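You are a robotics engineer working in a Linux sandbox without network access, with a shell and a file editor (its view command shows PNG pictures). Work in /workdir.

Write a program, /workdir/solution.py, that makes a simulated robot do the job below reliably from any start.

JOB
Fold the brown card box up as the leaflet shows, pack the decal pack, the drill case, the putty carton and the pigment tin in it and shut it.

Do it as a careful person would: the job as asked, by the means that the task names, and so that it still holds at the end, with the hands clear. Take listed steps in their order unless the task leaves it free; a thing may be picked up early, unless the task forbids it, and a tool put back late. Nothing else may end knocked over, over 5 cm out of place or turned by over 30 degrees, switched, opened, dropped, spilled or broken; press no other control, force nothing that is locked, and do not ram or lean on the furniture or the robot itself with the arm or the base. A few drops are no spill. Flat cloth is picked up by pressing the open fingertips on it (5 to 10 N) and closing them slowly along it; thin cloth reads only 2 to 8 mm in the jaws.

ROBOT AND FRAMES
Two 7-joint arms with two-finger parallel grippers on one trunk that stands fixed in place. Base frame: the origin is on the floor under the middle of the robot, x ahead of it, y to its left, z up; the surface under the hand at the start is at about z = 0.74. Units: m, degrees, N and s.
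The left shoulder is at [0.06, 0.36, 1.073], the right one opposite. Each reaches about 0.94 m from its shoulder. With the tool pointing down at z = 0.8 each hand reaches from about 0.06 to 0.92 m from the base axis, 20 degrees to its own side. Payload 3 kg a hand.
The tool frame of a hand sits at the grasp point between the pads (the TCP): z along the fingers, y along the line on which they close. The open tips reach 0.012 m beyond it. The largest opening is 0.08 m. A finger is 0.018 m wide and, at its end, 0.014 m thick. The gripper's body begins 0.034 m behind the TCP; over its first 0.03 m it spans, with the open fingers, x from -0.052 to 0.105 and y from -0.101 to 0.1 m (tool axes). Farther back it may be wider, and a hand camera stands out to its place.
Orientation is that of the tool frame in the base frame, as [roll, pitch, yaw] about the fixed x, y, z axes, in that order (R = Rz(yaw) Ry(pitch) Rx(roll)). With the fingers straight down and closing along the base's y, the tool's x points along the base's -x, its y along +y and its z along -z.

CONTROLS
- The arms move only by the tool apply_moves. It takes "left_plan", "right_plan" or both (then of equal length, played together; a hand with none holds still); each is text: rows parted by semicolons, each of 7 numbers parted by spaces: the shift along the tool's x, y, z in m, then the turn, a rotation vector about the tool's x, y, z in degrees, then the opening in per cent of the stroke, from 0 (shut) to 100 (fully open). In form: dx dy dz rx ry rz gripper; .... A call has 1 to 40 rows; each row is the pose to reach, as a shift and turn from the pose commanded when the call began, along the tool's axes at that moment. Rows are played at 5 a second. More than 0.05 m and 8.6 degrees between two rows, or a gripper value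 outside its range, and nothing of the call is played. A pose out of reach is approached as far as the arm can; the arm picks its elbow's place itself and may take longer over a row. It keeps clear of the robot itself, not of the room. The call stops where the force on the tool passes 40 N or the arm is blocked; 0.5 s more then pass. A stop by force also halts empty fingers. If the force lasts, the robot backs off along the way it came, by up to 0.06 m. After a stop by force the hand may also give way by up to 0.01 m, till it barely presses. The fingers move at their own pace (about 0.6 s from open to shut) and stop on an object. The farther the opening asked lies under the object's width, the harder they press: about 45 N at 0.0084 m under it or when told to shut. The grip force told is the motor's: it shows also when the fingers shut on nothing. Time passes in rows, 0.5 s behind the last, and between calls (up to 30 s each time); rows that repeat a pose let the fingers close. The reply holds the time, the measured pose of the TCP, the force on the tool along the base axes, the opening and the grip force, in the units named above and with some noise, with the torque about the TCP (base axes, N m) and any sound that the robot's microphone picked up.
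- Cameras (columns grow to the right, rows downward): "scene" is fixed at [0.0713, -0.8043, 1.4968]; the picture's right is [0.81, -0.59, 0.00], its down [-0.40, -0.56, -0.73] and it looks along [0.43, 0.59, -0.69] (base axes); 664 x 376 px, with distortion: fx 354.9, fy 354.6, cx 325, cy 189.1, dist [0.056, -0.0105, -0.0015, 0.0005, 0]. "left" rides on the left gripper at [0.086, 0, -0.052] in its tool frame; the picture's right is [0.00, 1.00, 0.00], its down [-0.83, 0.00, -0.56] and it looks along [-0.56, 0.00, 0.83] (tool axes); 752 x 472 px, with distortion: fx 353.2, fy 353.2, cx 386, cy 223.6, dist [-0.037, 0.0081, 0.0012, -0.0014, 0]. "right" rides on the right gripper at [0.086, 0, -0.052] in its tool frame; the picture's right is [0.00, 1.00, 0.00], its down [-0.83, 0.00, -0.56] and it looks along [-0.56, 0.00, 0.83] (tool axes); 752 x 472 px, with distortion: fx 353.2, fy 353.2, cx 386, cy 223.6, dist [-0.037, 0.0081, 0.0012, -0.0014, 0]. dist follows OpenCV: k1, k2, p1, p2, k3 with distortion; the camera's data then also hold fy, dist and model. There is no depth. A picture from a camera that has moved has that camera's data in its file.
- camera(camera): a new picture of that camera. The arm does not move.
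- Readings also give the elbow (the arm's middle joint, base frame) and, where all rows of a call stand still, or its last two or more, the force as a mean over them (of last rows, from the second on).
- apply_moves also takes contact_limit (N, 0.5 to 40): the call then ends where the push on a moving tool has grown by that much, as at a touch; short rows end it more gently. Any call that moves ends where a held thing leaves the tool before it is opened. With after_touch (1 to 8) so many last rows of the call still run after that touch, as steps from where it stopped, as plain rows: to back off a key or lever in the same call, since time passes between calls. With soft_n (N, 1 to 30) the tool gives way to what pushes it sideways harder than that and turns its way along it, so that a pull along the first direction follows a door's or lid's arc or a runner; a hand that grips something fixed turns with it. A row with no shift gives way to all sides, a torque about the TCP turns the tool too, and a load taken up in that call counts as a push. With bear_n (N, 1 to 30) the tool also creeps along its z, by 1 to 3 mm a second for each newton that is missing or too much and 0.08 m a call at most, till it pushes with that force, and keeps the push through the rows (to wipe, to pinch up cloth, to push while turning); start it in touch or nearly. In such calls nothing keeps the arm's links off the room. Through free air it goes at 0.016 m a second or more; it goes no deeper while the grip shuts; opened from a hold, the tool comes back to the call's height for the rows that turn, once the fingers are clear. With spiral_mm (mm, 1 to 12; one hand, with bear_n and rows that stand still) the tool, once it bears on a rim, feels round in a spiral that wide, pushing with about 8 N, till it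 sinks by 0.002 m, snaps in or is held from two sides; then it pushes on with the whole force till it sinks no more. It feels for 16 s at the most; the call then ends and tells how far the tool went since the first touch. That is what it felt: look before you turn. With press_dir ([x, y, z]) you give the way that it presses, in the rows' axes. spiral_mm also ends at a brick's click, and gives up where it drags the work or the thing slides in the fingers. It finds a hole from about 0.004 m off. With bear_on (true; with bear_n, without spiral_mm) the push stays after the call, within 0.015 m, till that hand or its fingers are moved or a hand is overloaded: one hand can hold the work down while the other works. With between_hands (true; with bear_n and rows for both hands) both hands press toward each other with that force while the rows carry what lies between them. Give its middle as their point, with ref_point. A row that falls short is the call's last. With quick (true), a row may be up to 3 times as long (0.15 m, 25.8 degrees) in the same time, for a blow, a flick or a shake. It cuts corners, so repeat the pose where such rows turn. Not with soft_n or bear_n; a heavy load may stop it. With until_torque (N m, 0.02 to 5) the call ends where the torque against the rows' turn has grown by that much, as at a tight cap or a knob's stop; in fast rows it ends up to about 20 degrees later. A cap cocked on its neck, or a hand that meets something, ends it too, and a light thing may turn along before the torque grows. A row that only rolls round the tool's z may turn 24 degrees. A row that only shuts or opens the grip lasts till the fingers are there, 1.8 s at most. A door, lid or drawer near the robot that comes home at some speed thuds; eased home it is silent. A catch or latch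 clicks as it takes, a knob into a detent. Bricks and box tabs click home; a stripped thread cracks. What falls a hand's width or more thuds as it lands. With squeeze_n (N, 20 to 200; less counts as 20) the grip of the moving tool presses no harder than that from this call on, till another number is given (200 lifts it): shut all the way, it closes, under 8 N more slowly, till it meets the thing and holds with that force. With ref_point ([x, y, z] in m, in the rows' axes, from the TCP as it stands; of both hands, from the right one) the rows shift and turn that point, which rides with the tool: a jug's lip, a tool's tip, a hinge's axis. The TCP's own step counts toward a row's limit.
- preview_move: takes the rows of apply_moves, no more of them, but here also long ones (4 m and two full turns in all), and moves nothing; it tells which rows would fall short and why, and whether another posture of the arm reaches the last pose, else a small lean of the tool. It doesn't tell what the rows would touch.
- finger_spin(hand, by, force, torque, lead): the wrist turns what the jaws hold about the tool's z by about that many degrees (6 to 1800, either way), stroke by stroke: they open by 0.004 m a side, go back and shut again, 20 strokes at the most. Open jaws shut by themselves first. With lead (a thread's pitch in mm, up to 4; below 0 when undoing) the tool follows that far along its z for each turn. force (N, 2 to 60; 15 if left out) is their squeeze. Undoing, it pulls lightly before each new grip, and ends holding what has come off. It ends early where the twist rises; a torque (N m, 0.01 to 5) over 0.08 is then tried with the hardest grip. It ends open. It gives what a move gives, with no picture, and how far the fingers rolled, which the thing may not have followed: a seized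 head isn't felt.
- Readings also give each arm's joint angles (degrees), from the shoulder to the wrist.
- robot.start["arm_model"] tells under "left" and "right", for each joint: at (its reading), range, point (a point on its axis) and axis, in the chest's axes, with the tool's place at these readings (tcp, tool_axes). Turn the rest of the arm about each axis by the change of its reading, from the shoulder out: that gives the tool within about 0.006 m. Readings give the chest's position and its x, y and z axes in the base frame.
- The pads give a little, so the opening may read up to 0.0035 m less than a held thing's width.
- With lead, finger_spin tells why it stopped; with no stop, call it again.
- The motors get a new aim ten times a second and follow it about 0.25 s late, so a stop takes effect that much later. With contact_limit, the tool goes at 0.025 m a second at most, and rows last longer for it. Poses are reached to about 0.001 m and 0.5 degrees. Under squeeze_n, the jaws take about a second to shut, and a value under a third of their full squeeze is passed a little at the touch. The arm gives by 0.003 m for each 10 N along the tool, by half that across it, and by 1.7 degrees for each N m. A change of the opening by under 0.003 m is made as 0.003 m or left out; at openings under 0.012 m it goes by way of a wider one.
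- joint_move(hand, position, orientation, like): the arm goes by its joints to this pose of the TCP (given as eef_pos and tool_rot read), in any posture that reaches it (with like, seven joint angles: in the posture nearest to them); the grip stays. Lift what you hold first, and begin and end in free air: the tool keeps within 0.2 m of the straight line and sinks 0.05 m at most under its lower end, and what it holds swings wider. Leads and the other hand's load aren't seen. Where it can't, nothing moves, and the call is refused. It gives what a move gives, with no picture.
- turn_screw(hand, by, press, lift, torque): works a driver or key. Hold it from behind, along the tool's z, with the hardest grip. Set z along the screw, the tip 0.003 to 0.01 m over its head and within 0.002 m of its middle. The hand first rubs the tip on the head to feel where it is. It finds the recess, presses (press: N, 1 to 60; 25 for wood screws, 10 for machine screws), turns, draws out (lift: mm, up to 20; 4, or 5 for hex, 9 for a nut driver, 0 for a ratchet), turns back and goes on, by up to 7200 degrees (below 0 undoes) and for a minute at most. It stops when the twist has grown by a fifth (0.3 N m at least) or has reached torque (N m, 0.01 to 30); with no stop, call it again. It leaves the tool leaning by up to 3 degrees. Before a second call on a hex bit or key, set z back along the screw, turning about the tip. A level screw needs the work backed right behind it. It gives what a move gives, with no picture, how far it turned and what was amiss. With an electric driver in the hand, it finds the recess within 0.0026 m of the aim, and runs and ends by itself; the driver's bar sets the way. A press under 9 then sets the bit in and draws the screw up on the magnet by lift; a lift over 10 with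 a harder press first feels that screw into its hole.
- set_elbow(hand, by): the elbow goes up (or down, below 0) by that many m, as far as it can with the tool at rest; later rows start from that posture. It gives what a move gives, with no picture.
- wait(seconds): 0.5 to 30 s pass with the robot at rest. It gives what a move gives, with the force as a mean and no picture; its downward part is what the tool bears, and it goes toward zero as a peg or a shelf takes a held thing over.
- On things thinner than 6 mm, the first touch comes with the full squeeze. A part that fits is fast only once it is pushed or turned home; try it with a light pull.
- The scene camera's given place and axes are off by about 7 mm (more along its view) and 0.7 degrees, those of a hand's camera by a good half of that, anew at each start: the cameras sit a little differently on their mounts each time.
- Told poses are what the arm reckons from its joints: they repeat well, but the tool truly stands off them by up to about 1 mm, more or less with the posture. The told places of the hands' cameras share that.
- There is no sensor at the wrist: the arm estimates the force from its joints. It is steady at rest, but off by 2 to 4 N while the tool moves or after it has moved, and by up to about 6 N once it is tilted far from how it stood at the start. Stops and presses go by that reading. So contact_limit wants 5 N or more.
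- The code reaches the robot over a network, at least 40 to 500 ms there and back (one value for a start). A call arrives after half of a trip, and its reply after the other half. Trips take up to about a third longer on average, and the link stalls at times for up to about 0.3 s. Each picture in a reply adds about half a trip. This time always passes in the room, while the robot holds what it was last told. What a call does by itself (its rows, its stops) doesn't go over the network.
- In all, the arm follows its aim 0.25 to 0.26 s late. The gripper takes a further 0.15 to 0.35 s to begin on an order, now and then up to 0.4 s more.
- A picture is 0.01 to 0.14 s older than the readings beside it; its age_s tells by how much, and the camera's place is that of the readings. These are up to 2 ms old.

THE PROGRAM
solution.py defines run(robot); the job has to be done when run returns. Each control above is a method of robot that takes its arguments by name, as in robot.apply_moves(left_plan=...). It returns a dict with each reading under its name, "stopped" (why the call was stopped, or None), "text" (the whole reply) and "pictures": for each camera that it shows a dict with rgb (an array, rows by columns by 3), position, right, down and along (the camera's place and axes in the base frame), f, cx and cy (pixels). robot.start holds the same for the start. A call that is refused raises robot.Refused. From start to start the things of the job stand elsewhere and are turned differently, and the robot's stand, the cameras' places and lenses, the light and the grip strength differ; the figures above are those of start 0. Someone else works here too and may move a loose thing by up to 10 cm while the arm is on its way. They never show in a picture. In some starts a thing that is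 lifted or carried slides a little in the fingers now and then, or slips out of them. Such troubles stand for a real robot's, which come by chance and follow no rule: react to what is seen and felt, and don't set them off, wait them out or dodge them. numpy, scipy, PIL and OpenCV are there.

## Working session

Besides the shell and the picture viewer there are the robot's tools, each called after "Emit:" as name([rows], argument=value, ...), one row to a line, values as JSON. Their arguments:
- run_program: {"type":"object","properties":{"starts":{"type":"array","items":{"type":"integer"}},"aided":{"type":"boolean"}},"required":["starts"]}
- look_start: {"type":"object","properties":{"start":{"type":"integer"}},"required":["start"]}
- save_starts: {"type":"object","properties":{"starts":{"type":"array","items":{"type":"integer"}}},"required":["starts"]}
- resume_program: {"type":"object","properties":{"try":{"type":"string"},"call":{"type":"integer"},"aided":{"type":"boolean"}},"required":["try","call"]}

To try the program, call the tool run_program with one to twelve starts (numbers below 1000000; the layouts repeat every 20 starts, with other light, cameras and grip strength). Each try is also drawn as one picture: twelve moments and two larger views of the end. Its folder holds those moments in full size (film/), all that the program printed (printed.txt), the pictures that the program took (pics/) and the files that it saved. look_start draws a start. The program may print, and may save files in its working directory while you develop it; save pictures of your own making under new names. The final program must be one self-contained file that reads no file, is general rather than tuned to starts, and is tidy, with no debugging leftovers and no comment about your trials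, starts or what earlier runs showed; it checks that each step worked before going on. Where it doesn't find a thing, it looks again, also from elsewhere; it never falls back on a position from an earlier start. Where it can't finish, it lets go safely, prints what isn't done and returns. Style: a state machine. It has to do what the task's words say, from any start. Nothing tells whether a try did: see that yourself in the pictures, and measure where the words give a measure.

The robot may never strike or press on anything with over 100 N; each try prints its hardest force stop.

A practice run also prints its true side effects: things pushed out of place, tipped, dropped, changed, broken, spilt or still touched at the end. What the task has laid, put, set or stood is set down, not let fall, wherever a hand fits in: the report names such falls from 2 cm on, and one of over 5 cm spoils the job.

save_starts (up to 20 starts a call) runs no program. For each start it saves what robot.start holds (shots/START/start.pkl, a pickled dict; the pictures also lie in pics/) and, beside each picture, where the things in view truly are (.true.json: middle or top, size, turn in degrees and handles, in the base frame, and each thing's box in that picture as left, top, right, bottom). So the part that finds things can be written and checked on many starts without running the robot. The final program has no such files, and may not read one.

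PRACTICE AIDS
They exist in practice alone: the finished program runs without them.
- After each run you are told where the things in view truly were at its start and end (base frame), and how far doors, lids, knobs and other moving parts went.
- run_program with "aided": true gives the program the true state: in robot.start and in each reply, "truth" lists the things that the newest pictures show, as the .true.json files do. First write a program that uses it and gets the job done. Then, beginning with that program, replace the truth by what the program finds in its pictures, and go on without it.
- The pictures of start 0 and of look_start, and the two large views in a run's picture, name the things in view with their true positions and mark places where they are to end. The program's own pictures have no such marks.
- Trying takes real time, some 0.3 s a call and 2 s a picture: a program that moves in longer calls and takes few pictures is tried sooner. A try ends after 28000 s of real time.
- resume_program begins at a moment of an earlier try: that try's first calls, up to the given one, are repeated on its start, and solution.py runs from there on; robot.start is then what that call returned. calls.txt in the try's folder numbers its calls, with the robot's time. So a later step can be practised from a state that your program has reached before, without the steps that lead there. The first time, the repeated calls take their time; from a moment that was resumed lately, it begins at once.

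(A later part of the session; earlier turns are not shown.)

Emit:
run_program(starts=[21,33,38], aided=true)

```text
start 21: the program ran to its end; ended at 812 s after 381 calls; force stops 2, the hardest at 40 N; side effects: none; picture: runs/070_start21/film.png
truly, at the start (base frame, m): brown card box middle [0.464, -0.259, 0.741], turned -153.0 degrees; decal pack middle [0.507, 0.065, 0.756], turned -101.0 degrees; brown card box inside top [0.465, -0.261, 0.743], turned -153.0 degrees; drill case middle [0.439, 0.033, 0.756], turned -92.0 degrees; putty carton middle [0.574, 0.047, 0.757], turned -94.0 degrees; pigment tin middle [0.392, 0.105, 0.757], turned -97.0 degrees; brown card box left back ear middle [0.613, -0.294, 0.741], turned to 0.0 degrees (shut 90.0, open 0.0); brown card box back wall middle [0.508, -0.347, 0.741], turned to -0.0 degrees (shut 90.0, open 0.0); brown card box left lid wing middle [0.646, -0.385, 0.741], turned to 0.0 degrees (shut 90.0, open 0.0); box leaflet middle [0.791, -0.256, 0.873], turned -83.0 degrees; brown card box lid middle [0.549, -0.43, 0.741], turned to 0.0 degrees (shut 90.0, open 0.0); brown card box left side middle [0.57, -0.206, 0.741], turned to -0.0 degrees (shut 90.0, open 0.0); brown card box lid flap middle [0.589, -0.509, 0.741], turned to 0.0 degrees (shut 90.0, open 0.0); brown card box right back ear middle [0.402, -0.399, 0.741], turned to 0.0 degrees (shut 90.0, open 0.0); brown card box right lid wing middle [0.455, -0.481, 0.741], turned to 0.0 degrees (shut 90.0, open 0.0); supplies board middle [0.482, 0.058, 0.744], turned -97.0 degrees
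truly, at the end (base frame, m): brown card box middle [0.473, -0.243, 0.741], turned -169.0 degrees; brown card box wall top middle [0.46, -0.176, 0.795], turned to 79.4 degrees (shut 90.0, open 0.0); brown card box lid middle [0.474, -0.25, 0.791], turned to 95.0 degrees (shut 90.0, open 0.0); brown card box inner wall middle [0.461, -0.179, 0.77], turned to 99.7 degrees (shut 90.0, open 0.0); brown card box front wall middle [0.459, -0.172, 0.768], turned to 89.6 degrees (shut 90.0, open 0.0); brown card box lid flap middle [0.462, -0.184, 0.766], turned to 84.8 degrees (shut 90.0, open 0.0); brown card box right front ear middle [0.399, -0.187, 0.768], turned to 89.6 degrees (shut 90.0, open 0.0); brown card box right lid wing middle [0.391, -0.263, 0.771], turned to 98.8 degrees (shut 90.0, open 0.0); brown card box left lid wing middle [0.556, -0.232, 0.771], turned to 98.8 degrees (shut 90.0, open 0.0); brown card box right side middle [0.383, -0.26, 0.768], turned to 90.3 degrees (shut 90.0, open 0.0); brown card box left side middle [0.562, -0.226, 0.768], turned to 91.4 degrees (shut 90.0, open 0.0); brown card box back wall middle [0.486, -0.314, 0.768], turned to 87.8 degrees (shut 90.0, open 0.0); supplies board middle [0.482, 0.058, 0.744], turned -97.0 degrees; box leaflet middle [0.812, -0.247, 0.873], turned -79.0 degrees
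truly, parts that move: brown card box left back ear turns from 90 (shut) to 0 (open) degrees: 0 at the start, -27.8 to 161.6 on the way, 89.5 at the end; brown card box back wall turns from 90 (shut) to 0 (open) degrees: -0 at the start, -13.3 to 90.6 on the way, 87.8 at the end; brown card box left lid wing turns from 90 (shut) to 0 (open) degrees: 0 at the start, 0 to 172 on the way, 98.8 at the end; brown card box lid turns from 90 (shut) to 0 (open) degrees: 0 at the start, -1.1 to 95 on the way, 95 at the end; brown card box left side turns from 90 (shut) to 0 (open) degrees: -0 at the start, -0.3 to 147.8 on the way, 91.4 at the end; brown card box lid flap turns from 90 (shut) to 0 (open) degrees: 0 at the start, 0 to 103.3 on the way, 84.8 at the end; brown card box right back ear turns from 90 (shut) to 0 (open) degrees: 0 at the start, -55.7 to 163 on the way, 89.5 at the end; brown card box right lid wing turns from 90 (shut) to 0 (open) degrees: 0 at the start, 0 to 172 on the way, 98.8 at the end
place: a move ended early (out of reach)
place: a move ended early (stopped in row 2 (right hand): the force on the tool passed its limit at 40 N (the readings are from after the stop))
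fold: a move ended early (stopped in row 25 (right hand): the force on the tool passed its limit at 40 N (the readings are from after the stop))
pick: a move ended early (stopped in row 4 (left hand): the held thing left the tool)
The box is folded, packed and shut.

start 33: the program ran to its end; ended at 628 s after 242 calls; force stops 0; side effects: none; picture: runs/070_start33/film.png
truly, at the start (base frame, m): brown card box middle [0.528, -0.108, 0.741], turned -176.0 degrees; decal pack middle [0.511, 0.215, 0.756], turned -90.0 degrees; brown card box inside top [0.528, -0.11, 0.743], turned -176.0 degrees; drill case middle [0.451, 0.171, 0.756], turned -81.0 degrees; putty carton middle [0.58, 0.21, 0.757], turned -83.0 degrees; pigment tin middle [0.391, 0.232, 0.757], turned -86.0 degrees; box leaflet middle [0.838, -0.03, 0.873], turned -86.0 degrees; brown card box left back ear middle [0.653, -0.196, 0.741], turned to 0.0 degrees (shut 90.0, open 0.0); brown card box left side middle [0.646, -0.099, 0.741], turned to -0.0 degrees (shut 90.0, open 0.0); brown card box left lid wing middle [0.65, -0.293, 0.741], turned to 0.0 degrees (shut 90.0, open 0.0); brown card box left front ear middle [0.638, -0.001, 0.741], turned to -0.0 degrees (shut 90.0, open 0.0); brown card box back wall middle [0.536, -0.206, 0.741], turned to -0.0 degrees (shut 90.0, open 0.0); brown card box lid middle [0.543, -0.299, 0.741], turned to 0.0 degrees (shut 90.0, open 0.0); brown card box front wall middle [0.52, -0.01, 0.741], turned to -0.0 degrees (shut 90.0, open 0.0); supplies board middle [0.488, 0.204, 0.744], turned -86.0 degrees; brown card box wall top middle [0.518, 0.02, 0.741], turned to -0.0 degrees (shut 90.0, open 0.0)
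truly, at the end (base frame, m): brown card box middle [0.536, -0.122, 0.741], turned -176.0 degrees; brown card box wall top middle [0.531, -0.054, 0.795], turned to 77.6 degrees (shut 90.0, open 0.0); brown card box lid middle [0.537, -0.129, 0.793], turned to 93.9 degrees (shut 90.0, open 0.0); brown card box inner wall middle [0.532, -0.058, 0.77], turned to 101.4 degrees (shut 90.0, open 0.0); brown card box lid flap middle [0.532, -0.062, 0.769], turned to 86.0 degrees (shut 90.0, open 0.0); brown card box front wall middle [0.531, -0.051, 0.768], turned to 89.6 degrees (shut 90.0, open 0.0); brown card box right front ear middle [0.47, -0.058, 0.768], turned to 89.6 degrees (shut 90.0, open 0.0); brown card box right lid wing middle [0.453, -0.133, 0.773], turned to 100.1 degrees (shut 90.0, open 0.0); brown card box left lid wing middle [0.62, -0.121, 0.773], turned to 100.0 degrees (shut 90.0, open 0.0); brown card box right side middle [0.445, -0.129, 0.768], turned to 90.4 degrees (shut 90.0, open 0.0); brown card box left side middle [0.627, -0.116, 0.768], turned to 91.4 degrees (shut 90.0, open 0.0); brown card box back wall middle [0.542, -0.195, 0.768], turned to 87.8 degrees (shut 90.0, open 0.0); brown card box right back ear middle [0.48, -0.195, 0.768], turned to 89.5 degrees (shut 90.0, open 0.0); box leaflet middle [0.838, -0.03, 0.873], turned -86.0 degrees; supplies board middle [0.488, 0.204, 0.744], turned -86.0 degrees
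truly, parts that move: brown card box left back ear turns from 90 (shut) to 0 (open) degrees: 0 at the start, -23.6 to 162.7 on the way, 89.8 at the end; brown card box left side turns from 90 (shut) to 0 (open) degrees: -0 at the start, -0 to 145.9 on the way, 91.4 at the end; brown card box left lid wing turns from 90 (shut) to 0 (open) degrees: 0 at the start, 0 to 172 on the way, 100 at the end; brown card box left front ear turns from 90 (shut) to 0 (open) degrees: -0 at the start, -21.3 to 163.9 on the way, 89.6 at the end; brown card box back wall turns from 90 (shut) to 0 (open) degrees: -0 at the start, -13.4 to 90.6 on the way, 87.8 at the end; brown card box lid turns from 90 (shut) to 0 (open) degrees: 0 at the start, -1.4 to 93.9 on the way, 93.9 at the end; brown card box front wall turns from 90 (shut) to 0 (open) degrees: -0 at the start, -0.6 to 90.8 on the way, 89.6 at the end; brown card box wall top turns from 90 (shut) to 0 (open) degrees: -0 at the start, -0.7 to 98.1 on the way, 77.6 at the end
The box is folded, packed and shut.

start 38: the program ran to its end; ended at 174 s after 90 calls; force stops 1, the hardest at 40 N; side effects: none; picture: runs/070_start38/film.png
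truly, at the start (base frame, m): brown card box middle [0.689, -0.217, 0.741], turned 145.0 degrees; decal pack middle [0.635, 0.142, 0.756], turned 171.0 degrees; brown card box inside top [0.688, -0.218, 0.743], turned 145.0 degrees; drill case middle [0.6, 0.209, 0.756], turned -180.0 degrees; putty carton middle [0.619, 0.075, 0.757], turned 178.0 degrees; pigment tin middle [0.67, 0.259, 0.757], turned 175.0 degrees; supplies board middle [0.627, 0.167, 0.744], turned 175.0 degrees; brown card box right back ear middle [0.537, -0.229, 0.741], turned to 0.0 degrees (shut 90.0, open 0.0); brown card box right side middle [0.593, -0.149, 0.741], turned to 0.0 degrees (shut 90.0, open 0.0); brown card box back wall middle [0.633, -0.297, 0.741], turned to -0.0 degrees (shut 90.0, open 0.0); brown card box right lid wing middle [0.49, -0.314, 0.741], turned to 0.0 degrees (shut 90.0, open 0.0); brown card box right front ear middle [0.649, -0.069, 0.741], turned to -0.0 degrees (shut 90.0, open 0.0); brown card box lid middle [0.579, -0.373, 0.741], turned to -0.0 degrees (shut 90.0, open 0.0); brown card box front wall middle [0.746, -0.137, 0.741], turned to -0.0 degrees (shut 90.0, open 0.0); brown card box wall top middle [0.763, -0.112, 0.741], turned to -0.0 degrees (shut 90.0, open 0.0); brown card box left back ear middle [0.73, -0.365, 0.741], turned to 0.0 degrees (shut 90.0, open 0.0)
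truly, at the end (base frame, m): brown card box middle [0.696, -0.254, 0.742], turned 132.0 degrees; decal pack middle [0.635, 0.142, 0.756], turned 171.0 degrees; brown card box inside top [0.694, -0.255, 0.743], turned 132.0 degrees; drill case middle [0.6, 0.209, 0.756], turned -180.0 degrees; putty carton middle [0.619, 0.075, 0.757], turned 178.0 degrees; brown card box right front ear middle [0.703, -0.122, 0.772], turned to 30.7 degrees (shut 90.0, open 0.0); brown card box right side middle [0.625, -0.175, 0.764], turned to 56.6 degrees (shut 90.0, open 0.0); brown card box front wall middle [0.769, -0.188, 0.742], turned to 0.0 degrees (shut 90.0, open 0.0); brown card box lid middle [0.553, -0.381, 0.741], turned to 0.0 degrees (shut 90.0, open 0.0); brown card box wall top middle [0.791, -0.169, 0.742], turned to 0.7 degrees (shut 90.0, open 0.0); brown card box right back ear middle [0.552, -0.24, 0.764], turned to -0.2 degrees (shut 90.0, open 0.0); brown card box inner wall middle [0.813, -0.149, 0.742], turned to 0.7 degrees (shut 90.0, open 0.0); brown card box back wall middle [0.622, -0.319, 0.742], turned to -0.0 degrees (shut 90.0, open 0.0); brown card box lid flap middle [0.487, -0.44, 0.742], turned to 0.1 degrees (shut 90.0, open 0.0); brown card box left lid wing middle [0.622, -0.463, 0.742], turned to 0.3 degrees (shut 90.0, open 0.0); brown card box right lid wing middle [0.479, -0.304, 0.742], turned to 0.5 degrees (shut 90.0, open 0.0)
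truly, parts that move: brown card box right back ear turns from 90 (shut) to 0 (open) degrees: 0 at the start, -0.2 to 0 on the way, -0.2 at the end; brown card box right side turns from 90 (shut) to 0 (open) degrees: 0 at the start, -0.1 to 103.4 on the way, 56.6 at the end; brown card box back wall turns from 90 (shut) to 0 (open) degrees: -0 at the start, -0.2 to 1.8 on the way, -0 at the end; brown card box right lid wing turns from 90 (shut) to 0 (open) degrees: 0 at the start, 0 to 0.5 on the way, 0.5 at the end; brown card box right front ear turns from 90 (shut) to 0 (open) degrees: -0 at the start, -0 to 63.9 on the way, 30.7 at the end; brown card box lid turns from 90 (shut) to 0 (open) degrees: -0 at the start, -0 to 0.2 on the way, 0 at the end; brown card box front wall turns from 90 (shut) to 0 (open) degrees: -0 at the start, -6.8 to 0.1 on the way, 0 at the end; brown card box wall top turns from 90 (shut) to 0 (open) degrees: -0 at the start, -0 to 3.7 on the way, 0.7 at the end
fold: a move ended early (out of reach)
back_off: a move ended early (stopped in row 5 (right hand): the force on the tool passed its limit at 40 N (the readings are from after the stop))
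fold: a move ended early (out of reach)
fold: a move ended early (out of reach)
Not done: side wall, back ear, front ear, front wall, inner wall, wing, flap, back wall, decal pack, drill case, pigment tin, putty carton, lid
```

```bash
cd /workdir && ls && wc -l src/*.py e25.py && cat src/a_motion.py
```

```text
cloud.pkl
e1.py
e10.py
e11.py
e12.py
e13.py
e14.py
e15.py
e16.py
e17.py
e2.py
e20.py
e21.py
e22.py
e23.py
e24.py
e25.py
e3.py
e4.py
e5.py
e6.py
e7.py
e8.py
e9.py
g1.py
g2.py
kin.py
layouts.pkl
lg.sh
lib.py
map.py
mk.sh
mock.py
off.py
old_c_fold.py
pair.py
pics
runs
sheet.py
shots
solution.py
src
src_066
start0
t1.py
t10.py
t2.py
t3.py
t4.py
t5.py
t6.py
t7.py
t8.py
t9.py
v
vis.py
  193 src/a_motion.py
  194 src/b_view.py
  344 src/c_fold.py
   95 src/d_plan.py
   68 src/dev.py
  260 src/f_job.py
   79 e25.py
 1233 total
import re
from collections import Counter
from itertools import product

import cv2
import numpy as np
from scipy.ndimage import distance_transform_edt, gaussian_filter1d, map_coordinates
from scipy.spatial.transform import Rotation
from scipy.stats import theilslopes

HANDS = ("left", "right")
OTHER = {"left": "right", "right": "left"}
SHOULDERS = {"left": np.array([60, 360]), "right": np.array([60, -360])}
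TABLE = 740.0                   # all lengths are in mm, all angles in degrees


class Trouble(Exception):
    """A step did not work."""


def unit(v):
    v = np.asarray(v, float)
    return v / np.linalg.norm(v)


def cos(a):
    return np.cos(np.radians(a))


def sin(a):
    return np.sin(np.radians(a))


def turn(vector):
    """The rotation matrix of a rotation vector."""
    return Rotation.from_rotvec(np.asarray(vector, float), degrees=True).as_matrix()


def turn_of(matrix):
    return Rotation.from_matrix(matrix).as_rotvec(degrees=True)


def wrap(angle, period=360.0):
    return (angle + period / 2) % period - period / 2


class Way:
    """A pose of the TCP to pass, with the opening, the length of the rows to it and a pause."""

    def __init__(self, point, axes, gap=None, step=45.0, rest=0):
        self.point, self.axes, self.gap, self.step, self.rest = point, axes, gap, step, rest


class Frame:
    """A place and a heading on the table top."""

    def __init__(self, x, y, yaw):
        self.x, self.y, self.yaw = x, y, yaw
        self.origin = np.array([x, y, TABLE])
        self.axes = turn((0, 0, yaw))

    def to_base(self, points):
        return self.origin + np.asarray(points, float) @ self.axes.T

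    def from_base(self, points):
        return (np.asarray(points, float) - self.origin) @ self.axes

    def way(self, point, camera, lean=(0, 0), off=(0, 0), **how):
        """The way that brings a spot of the fingertips' plane to a point of this frame.

        camera: the side that the hand's camera is on; lean: how far the hand leans toward x and y;
        off: the spot, from the middle between the tips.
        """
        x = unit((camera[0], camera[1], 0))
        z = np.array([0, 0, -1.0])
        tilt = turn((-lean[1], lean[0], 0))
        tcp = np.asarray(point, float) + tilt @ (-off[0], -off[1], 12)
        return Way(self.to_base(tcp), self.axes @ tilt @ np.stack([x, np.cross(z, x), z], 1), **how)


class Arms:
    """Turns ways into rows and keeps track of the poses commanded."""

    def __init__(self, robot):
        self.robot = robot
        self.reading = robot.start
        self.aim = {hand: self.pose(hand) for hand in HANDS}
        self.asked = {hand: min(80.0, self.gap(hand)) for hand in HANDS}
        self.heard = ""

    def pose(self, hand):
        angles = self.reading[hand + "_tool_rot"]
        return (1000 * np.array(self.reading[hand + "_eef_pos"]),
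                Rotation.from_euler("xyz", angles, degrees=True).as_matrix())

    def tip(self, hand):
        point, axes = self.pose(hand)
        return point + 12 * axes[:, 2]

    def gap(self, hand):
        return 1000 * self.reading[hand + "_finger_gap"]

    def force(self, hand):
        return np.array(self.reading[hand + "_ft_force"])

    def rows(self, hand, ways):
        point, axes = self.aim[hand]
        gap, rows = self.asked[hand], []
        for way in ways:
            gap = gap if way.gap is None else way.gap
            swing = turn_of(axes.T @ way.axes)
            n = max(1, int(np.ceil(max(np.linalg.norm(way.point - point) / way.step,
                                       np.linalg.norm(swing) / 8.3) - 1e-6)))
            rows += [(point + (way.point - point) * k / n, axes @ turn(swing * k / n), gap)
                     for k in range(1, n + 1)]
            rows += rows[-1:] * way.rest
            point, axes = way.point, way.axes
        return rows

    def plan(self, hand, rows):
        point, axes = self.aim[hand]
        return ";".join("%.5f %.5f %.5f %.3f %.3f %.3f %.1f"
                        % (*(axes.T @ (p - point) / 1000), *turn_of(axes.T @ r), gap / 0.8)
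                        for p, r, gap in rows)

    def move(self, left=(), right=(), carrying=False, roughly=False, **options):
        """Plays the ways of one hand or of both; raises Trouble where they are cut short.

        Card that slides out from between the fingers also ends a call; the rest is then played.
        roughly: a hand in free air that comes as near as its arm can is near enough.
        """
        rows = {hand: self.rows(hand, ways) for hand, ways in zip(HANDS, (left, right)) if ways}
        self.heard = ""
        while any(rows.values()):
            count = min(40, max(map(len, rows.values())))
            part = {hand: (rows[hand] + (rows[hand][-1:] or [self.at(hand)]) * count)[:count] for hand in rows}
            self.reading = self.robot.apply_moves(
                **{hand + "_plan": self.plan(hand, part[hand]) for hand in part}, **options)
            self.heard += self.reading["text"]
            stop = self.reading["stopped"] or ("out of reach" in self.reading["text"] and "out of reach")
            if stop:
                row = re.search(r"row (\d+).*left the tool", stop)
                done = min(count, int(row.group(1))) if row else count
                rest = {hand: self.at(hand) for hand in HANDS} | {hand: part[hand][done - 1] for hand in part}
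                self.asked = {hand: rest[hand][2] for hand in HANDS}
                self.settle(*(HANDS if self.reading["stopped"] else part))
                if roughly and not self.reading["stopped"]:
                    return
                if carrying or not row:
                    raise Trouble("a move ended early (%s)" % stop.split(";")[0])
                rows = {hand: self.rows(hand, [Way(*rest[hand], step=4)]) + rows.get(hand, [])[done:] for hand in HANDS}
                continue
            for hand in part:
                self.aim[hand], self.asked[hand] = part[hand][-1][:2], part[hand][-1][2]
                rows[hand] = rows[hand][count:]

    def at(self, hand):
        return (*self.aim[hand], self.asked[hand])

    def settle(self, *hands):
        """Takes the measured poses of free hands as the commanded ones."""
        for hand in hands:
            self.aim[hand] = self.pose(hand)

    def shifted(self, hand, by, **how):
        point, axes = self.aim[hand]
        return Way(point + np.asarray(by, float), axes, **how)

    def giving(self, hand, point):
        """How far the aim has to lie past a point for each newton of a push straight down on it."""
        back = SHOULDERS[hand] - point[:2]
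        return np.r_[0.4 * unit(back), -1] * (0.27 + np.linalg.norm(back) / 2800)

    def untwist(self, hand):
        """Takes an elbow that has wandered toward the other arm back, the hand being high and in free air."""
        (point, axes), outward = self.pose(hand), 1 if hand == "left" else -1
        ahead = unit((point - 210 * axes[:, 2])[:2] - SHOULDERS[hand])
        elbow = 1000 * np.array(self.reading[hand + "_elbow"][:2]) - SHOULDERS[hand]
        if outward * (ahead[1] * elbow[0] - ahead[0] * elbow[1]) < 45:
            return
        angles = self.reading[hand + "_joint angles"]
        heading = np.degrees(np.arctan2(-outward * ahead[1], ahead[0]))
        roll = wrap(heading - np.degrees(np.arctan2(outward * axes[1, 0], -axes[0, 0])) + 45) - 45
        try:
            self.reading = self.robot.joint_move(
                hand=hand, position=list(self.reading[hand + "_eef_pos"]), orientation=list(self.reading[hand + "_tool_rot"]),
                like=[float(angle) for angle in (heading, 15, 0, angles[3], 0, 40, roll)])
        except self.robot.Refused:
            return
        self.settle(hand)

    def wait(self, seconds):
        self.reading = self.robot.wait(seconds=seconds)
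```

```bash
cd /workdir && cat src/b_view.py
```

```text
MOUNT_ERROR = np.array([3, 3, 5, 0.35, 0.35, 0.35])


class View:
    """A picture with the camera that took it. fix is the mount's error: a shift and a turn in the camera's axes."""

    def __init__(self, picture, hand, pose, gap, fixes):
        self.picture, self.hand, self.fixes = picture, hand, fixes
        self.rgb = picture["rgb"].astype(np.float32)
        self.shade = np.log(self.rgb.mean(2) + 6)
        self.told = 1000 * np.array(picture["position"]), np.stack([picture[k] for k in ("right", "down", "along")], 1)
        self.open = np.ones(self.shade.shape, np.uint8)
        for side in (-1, 1):
            for near, far in ((((-10, 10), (-2, 16), (13, -10)), ()), (((-11, 11), (3, 26), (-10,)), ((-12, 12), (3, 32), (-34,)))):
                corners = [(x, side * (gap / 2 + y), z) for part in (near, far) if part for x, y, z in product(*part)]
                outline = self.pixels(pose[0] + np.array(corners) @ pose[1].T, np.zeros(6))
                cv2.fillConvexPoly(self.open, cv2.convexHull(np.int32(outline[np.isfinite(outline[:, 0])])), 0)
        self.open = cv2.erode(self.open, np.ones((25, 25), np.uint8), borderValue=1)

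    @property
    def eye(self):
        return self.told[0] + self.told[1] @ self.fixes[self.hand][:3]

    def pixels(self, points, fix=None):
        fix = self.fixes[self.hand] if fix is None else fix
        p = ((points - self.told[0]) @ self.told[1] - fix[:3]) @ turn(fix[3:])
        depth = np.where(p[..., 2] > 1, p[..., 2], np.nan)
        a, b = p[..., 0] / depth, p[..., 1] / depth
        k1, k2, p1, p2, k3 = self.picture.get("dist", np.zeros(5))
        r = np.where(a * a + b * b < 3, a * a + b * b, np.nan)
        scale = 1 + r * (k1 + r * (k2 + r * k3))
        return np.stack([self.picture["cx"] + self.picture["f"] * (a * scale + 2 * p1 * a * b + p2 * (r + 2 * a * a)),
                         self.picture["cy"] + self.picture.get("fy", self.picture["f"])
                         * (b * scale + 2 * p2 * a * b + p1 * (r + 2 * b * b))], -1)

    def read(self, image, pixels):
        """The image's values at these pixels, and which of them the picture shows."""
        flat = np.nan_to_num(pixels, nan=-9).astype(np.float32).reshape(-1, pixels.shape[-2], 2)
        values = cv2.remap(image, flat, None, cv2.INTER_LINEAR, borderMode=cv2.BORDER_REPLICATE)
        shown = cv2.remap(self.open, flat, None, cv2.INTER_NEAREST) > 0
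        return values.reshape(pixels.shape[:-1] + image.shape[2:]), shown.reshape(pixels.shape[:-1])

    def plan(self, image, grid, height):
        """The image laid on a level plane, at the (x, y) of a grid."""
        return self.read(image, self.pixels(np.dstack([grid, np.full(grid.shape[:2], TABLE + height)])))

    def warmth(self):
        """How far each pixel's colour lies toward that of wood and card; grey is near zero."""
        red, _, blue = cv2.split(cv2.GaussianBlur(self.rgb, (0, 0), 1.2))
        return np.log((red + 4) / (blue + 4))


def grid_of(xs, ys):
    return np.dstack(np.meshgrid(xs, ys, indexing="ij")).astype(float)


# The creases that show on the flat blank: the axis that each runs along, its place on the other one, its two ends.
CREASES = [(0, -71.5, -28, 28), (0, 71.5, -84, 84), (0, 125, -80, 80), (0, 257, -78, 78), (0, -124.8, -80, 80)] + [
    crease for side in (-1, 1) for crease in ((1, side * 91.5, -62, 62), (1, side * 87, 142, 246),
                                              (0, -68.3, side * 119 - 19, side * 119 + 19),
                                              (0, 68.3, side * 119 - 19, side * 119 + 19))]


def find_blank(views, around=(520, -170), reach=(440, 520), cell=2.5):
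    """Searches the table for the blank's pattern of creases. Gives its frame and how well the pattern showed."""
    grid = grid_of(*(c + np.arange(-r, r + 1, cell) for c, r in zip(around, reach)))
    bends, weight = np.zeros((3,) + grid.shape[:2], np.float32), np.zeros(grid.shape[:2], np.float32)
    for view in views:
        shade, shown = view.plan(view.shade, grid, 3)
        shown = cv2.erode(np.uint8(shown & (view.plan(view.warmth(), grid, 3)[0] > 0.22)), np.ones((5, 5), np.uint8))
        shade = cv2.GaussianBlur(shade, (0, 0), 3.0 / cell)
        for bend, (rows, columns) in zip(bends, ((2, 0), (1, 1), (0, 2))):
            bend += shown * cv2.Sobel(shade, cv2.CV_32F, columns, rows) / 4
        weight += shown
    bends /= np.maximum(weight, 1)
    best = (0, None)
    for yaw in np.arange(0, 180, 1.5):
        c, s = cos(yaw), sin(yaw)
        across = (s * s * bends[0] - 2 * s * c * bends[1] + c * c * bends[2],
                  c * c * bends[0] + 2 * s * c * bends[1] + s * s * bends[2])
        pieces = [np.clip(sum(moved(bend, np.array(way) * k) for k in range(-3, 4)) / 7 / 0.008, -1, 1)
                  for bend, way in zip(across, ((c, s), (-s, c)))]
        for flip in (1, -1):
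            score = np.zeros_like(weight)
            for axis, place, first, last in CREASES:
                for along in np.arange(first + 9, last - 8, 18):
                    x, y = (along, place) if axis == 0 else (place, along)
                    add_moved(score, pieces[axis], flip * np.array([c * x - s * y, s * x + c * y]) / cell)
            spot = np.unravel_index(score.argmax(), score.shape)
            if score[spot] > best[0]:
                best = score[spot], Frame(*grid[spot], yaw + (0 if flip > 0 else 180))
    return best[1], best[0] / sum(len(np.arange(first + 9, last - 8, 18)) for _, _, first, last in CREASES)


def moved(image, by):
    return cv2.warpAffine(image, np.float32([[1, 0, -by[1]], [0, 1, -by[0]]]), image.shape[::-1])


def add_moved(total, image, by):
    (i, j), (n, m) = np.int32(np.round(by)), image.shape
    total[max(0, -i):n - max(0, i), max(0, -j):m - max(0, j)] += image[max(0, i):n - max(0, -i), max(0, j):m - max(0, -j)]


def crease_marks(view, box, reach, creases=CREASES):
    """Finds the dark middle of each short piece of crease. Gives its places in the box, pixels and weighted normals."""
    middles, alongs = [], []
    for axis, place, first, last in creases:
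        for along in np.linspace(first + 9, last - 9, max(1, int((last - first) / 18))):
            middles.append((along, place, 3) if axis == 0 else (place, along, 3))
            alongs.append((1 - axis, axis, 0))
    middles, alongs = np.array(middles, float), np.array(alongs, float)
    normals = alongs[:, [1, 0, 2]]
    offsets = np.arange(-reach - 10, reach + 10.1, 0.5)
    spots = (middles[:, None, None] + alongs[:, None, None] * np.linspace(-8, 8, 13)[:, None, None]
             + normals[:, None, None] * offsets[:, None])
    shade, shown = view.read(view.shade, view.pixels(box.to_base(spots)))
    darkness = gaussian_filter1d(shade.mean(1), 6, order=2)[:, 20:-20] * 36
    peak = np.clip(darkness.argmax(1), 1, darkness.shape[1] - 2)
    before, top, after = (darkness[np.arange(len(peak)), peak + k] for k in (-1, 0, 1))
    good = shown.all((1, 2)) & (top > 0.007) & (top < 0.06) & (top > before) & (top > after)
    off = offsets[20 + peak] + 0.25 * (after - before) / np.maximum(2 * top - before - after, 1e-9)
    return marks(view, box, middles[good], alongs[good], normals[good], off[good])


def marks(view, box, middles, alongs, normals, offsets):
    """Edges seen offsets beside their middles, as (middles, pixels, normals in the picture in mm per pixel)."""
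    seen = middles + normals * offsets[:, None]
    pixels = view.pixels(box.to_base(seen))
    run = view.pixels(box.to_base(seen + alongs)) - pixels
    run /= np.linalg.norm(run, axis=1, keepdims=True)
    size = np.linalg.norm(box.to_base(seen) - view.eye, axis=1, keepdims=True) / view.picture["f"]
    return middles, pixels, run[:, ::-1] * (1, -1) * size


def fit(groups, mounts=()):
    """The frames that best suit the marks; a group is a frame and [(view, marks)] taken while the box lay still.

    The errors of the cameras' mounts that are named are fitted along. Gives the frames and the last group's misses.
    """
    fixes, count = groups[0][1][0][0].fixes, 3 * len(groups)

    def misses(values):
        trial = fixes | dict(zip(mounts, values[count:].reshape(-1, 6)))
        return [np.concatenate([((view.pixels(Frame(*pose).to_base(places), trial[view.hand]) - pixels) * normals).sum(1)
                                for view, (places, pixels, normals) in found])
                for pose, (_, found) in zip(values[:count].reshape(-1, 3), groups)]

    values = np.concatenate([(box.x, box.y, box.yaw) for box, _ in groups] + [fixes[hand] for hand in mounts])
    trust = np.r_[np.zeros(count), np.tile(MOUNT_ERROR, len(mounts)) ** -2.0]
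    for tolerance in (8, 4, 2, 1, 1, 1):
        miss = np.nan_to_num(np.concatenate(misses(values)))
        slopes = np.nan_to_num(np.stack([(np.concatenate(misses(values + step)) - miss) / 0.01
                                         for step in 0.01 * np.eye(len(values))], 1))
        weighted = slopes.T / (1 + (miss / tolerance) ** 2)
        values = values - np.linalg.solve(weighted @ slopes + np.diag(trust + 1e-3), weighted @ miss + trust * values)
    fixes.update(zip(mounts, values[count:].reshape(-1, 6)))
    return [Frame(*pose) for pose in values[:count].reshape(-1, 3)], np.abs(misses(values)[-1])


class Table:
    """What is known of the table top: its near edge and how far each spot is from anything that stands on it."""

    CORNER, CELL = np.array([120.0, -900.0]), 5.0

    def __init__(self, views, box):
        grid = grid_of(np.arange(self.CORNER[0], 1100, self.CELL), np.arange(self.CORNER[1], 600, self.CELL))
        card = box.to_base([(x, y, 3) for x in range(-80, 81, 20) for y in range(-160, 241, 20)])[None]
        bare, known = np.zeros(grid.shape[:2], bool), np.zeros(grid.shape[:2], bool)
        samples = [view.read(view.warmth(), view.pixels(card)) for view in views]
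        for view in views:
            level = np.percentile(np.concatenate([values[shown] for other, (values, shown) in zip(views, samples)
                                                  if other.hand == view.hand] + [[0.5]]), 25)
            warm, shown = view.plan(view.warmth(), grid, 0)
            bare |= cv2.morphologyEx(np.uint8(shown & (warm > level - 0.11)), cv2.MORPH_OPEN, np.ones((5, 5))) > 0
            known |= shown
        columns = np.flatnonzero((np.abs(grid[0, :, 1] - box.y) < 420) & bare.any(0))
        self.slope, self.edge = theilslopes(grid[bare[:, columns].argmax(0), columns, 0], grid[0, columns, 1],
                                            method="joint")[:2]
        taken = known & ~bare & (self.inside(grid) > 25)
        taken = cv2.morphologyEx(np.uint8(taken), cv2.MORPH_OPEN, np.ones((3, 3)))
        for outline in cv2.findContours(taken, cv2.RETR_EXTERNAL, cv2.CHAIN_APPROX_SIMPLE)[0]:
            hull = cv2.convexHull(outline)
            cv2.fillPoly(taken, [hull if cv2.contourArea(hull) < 1.4 * cv2.contourArea(outline) else outline], 1)
        taken = cv2.morphologyEx(taken, cv2.MORPH_CLOSE, cv2.getStructuringElement(cv2.MORPH_ELLIPSE, (21, 21)))
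        self.room = self.CELL * (distance_transform_edt(1 - taken) - distance_transform_edt(taken))

    def inside(self, points):
        """How far points lie behind the near edge."""
        return points[..., 0] - self.edge - self.slope * points[..., 1]

    def clearance(self, points):
        cells = np.moveaxis((points[..., :2] - self.CORNER) / self.CELL, -1, 0)
        return map_coordinates(self.room, cells, order=1, mode="nearest")
```

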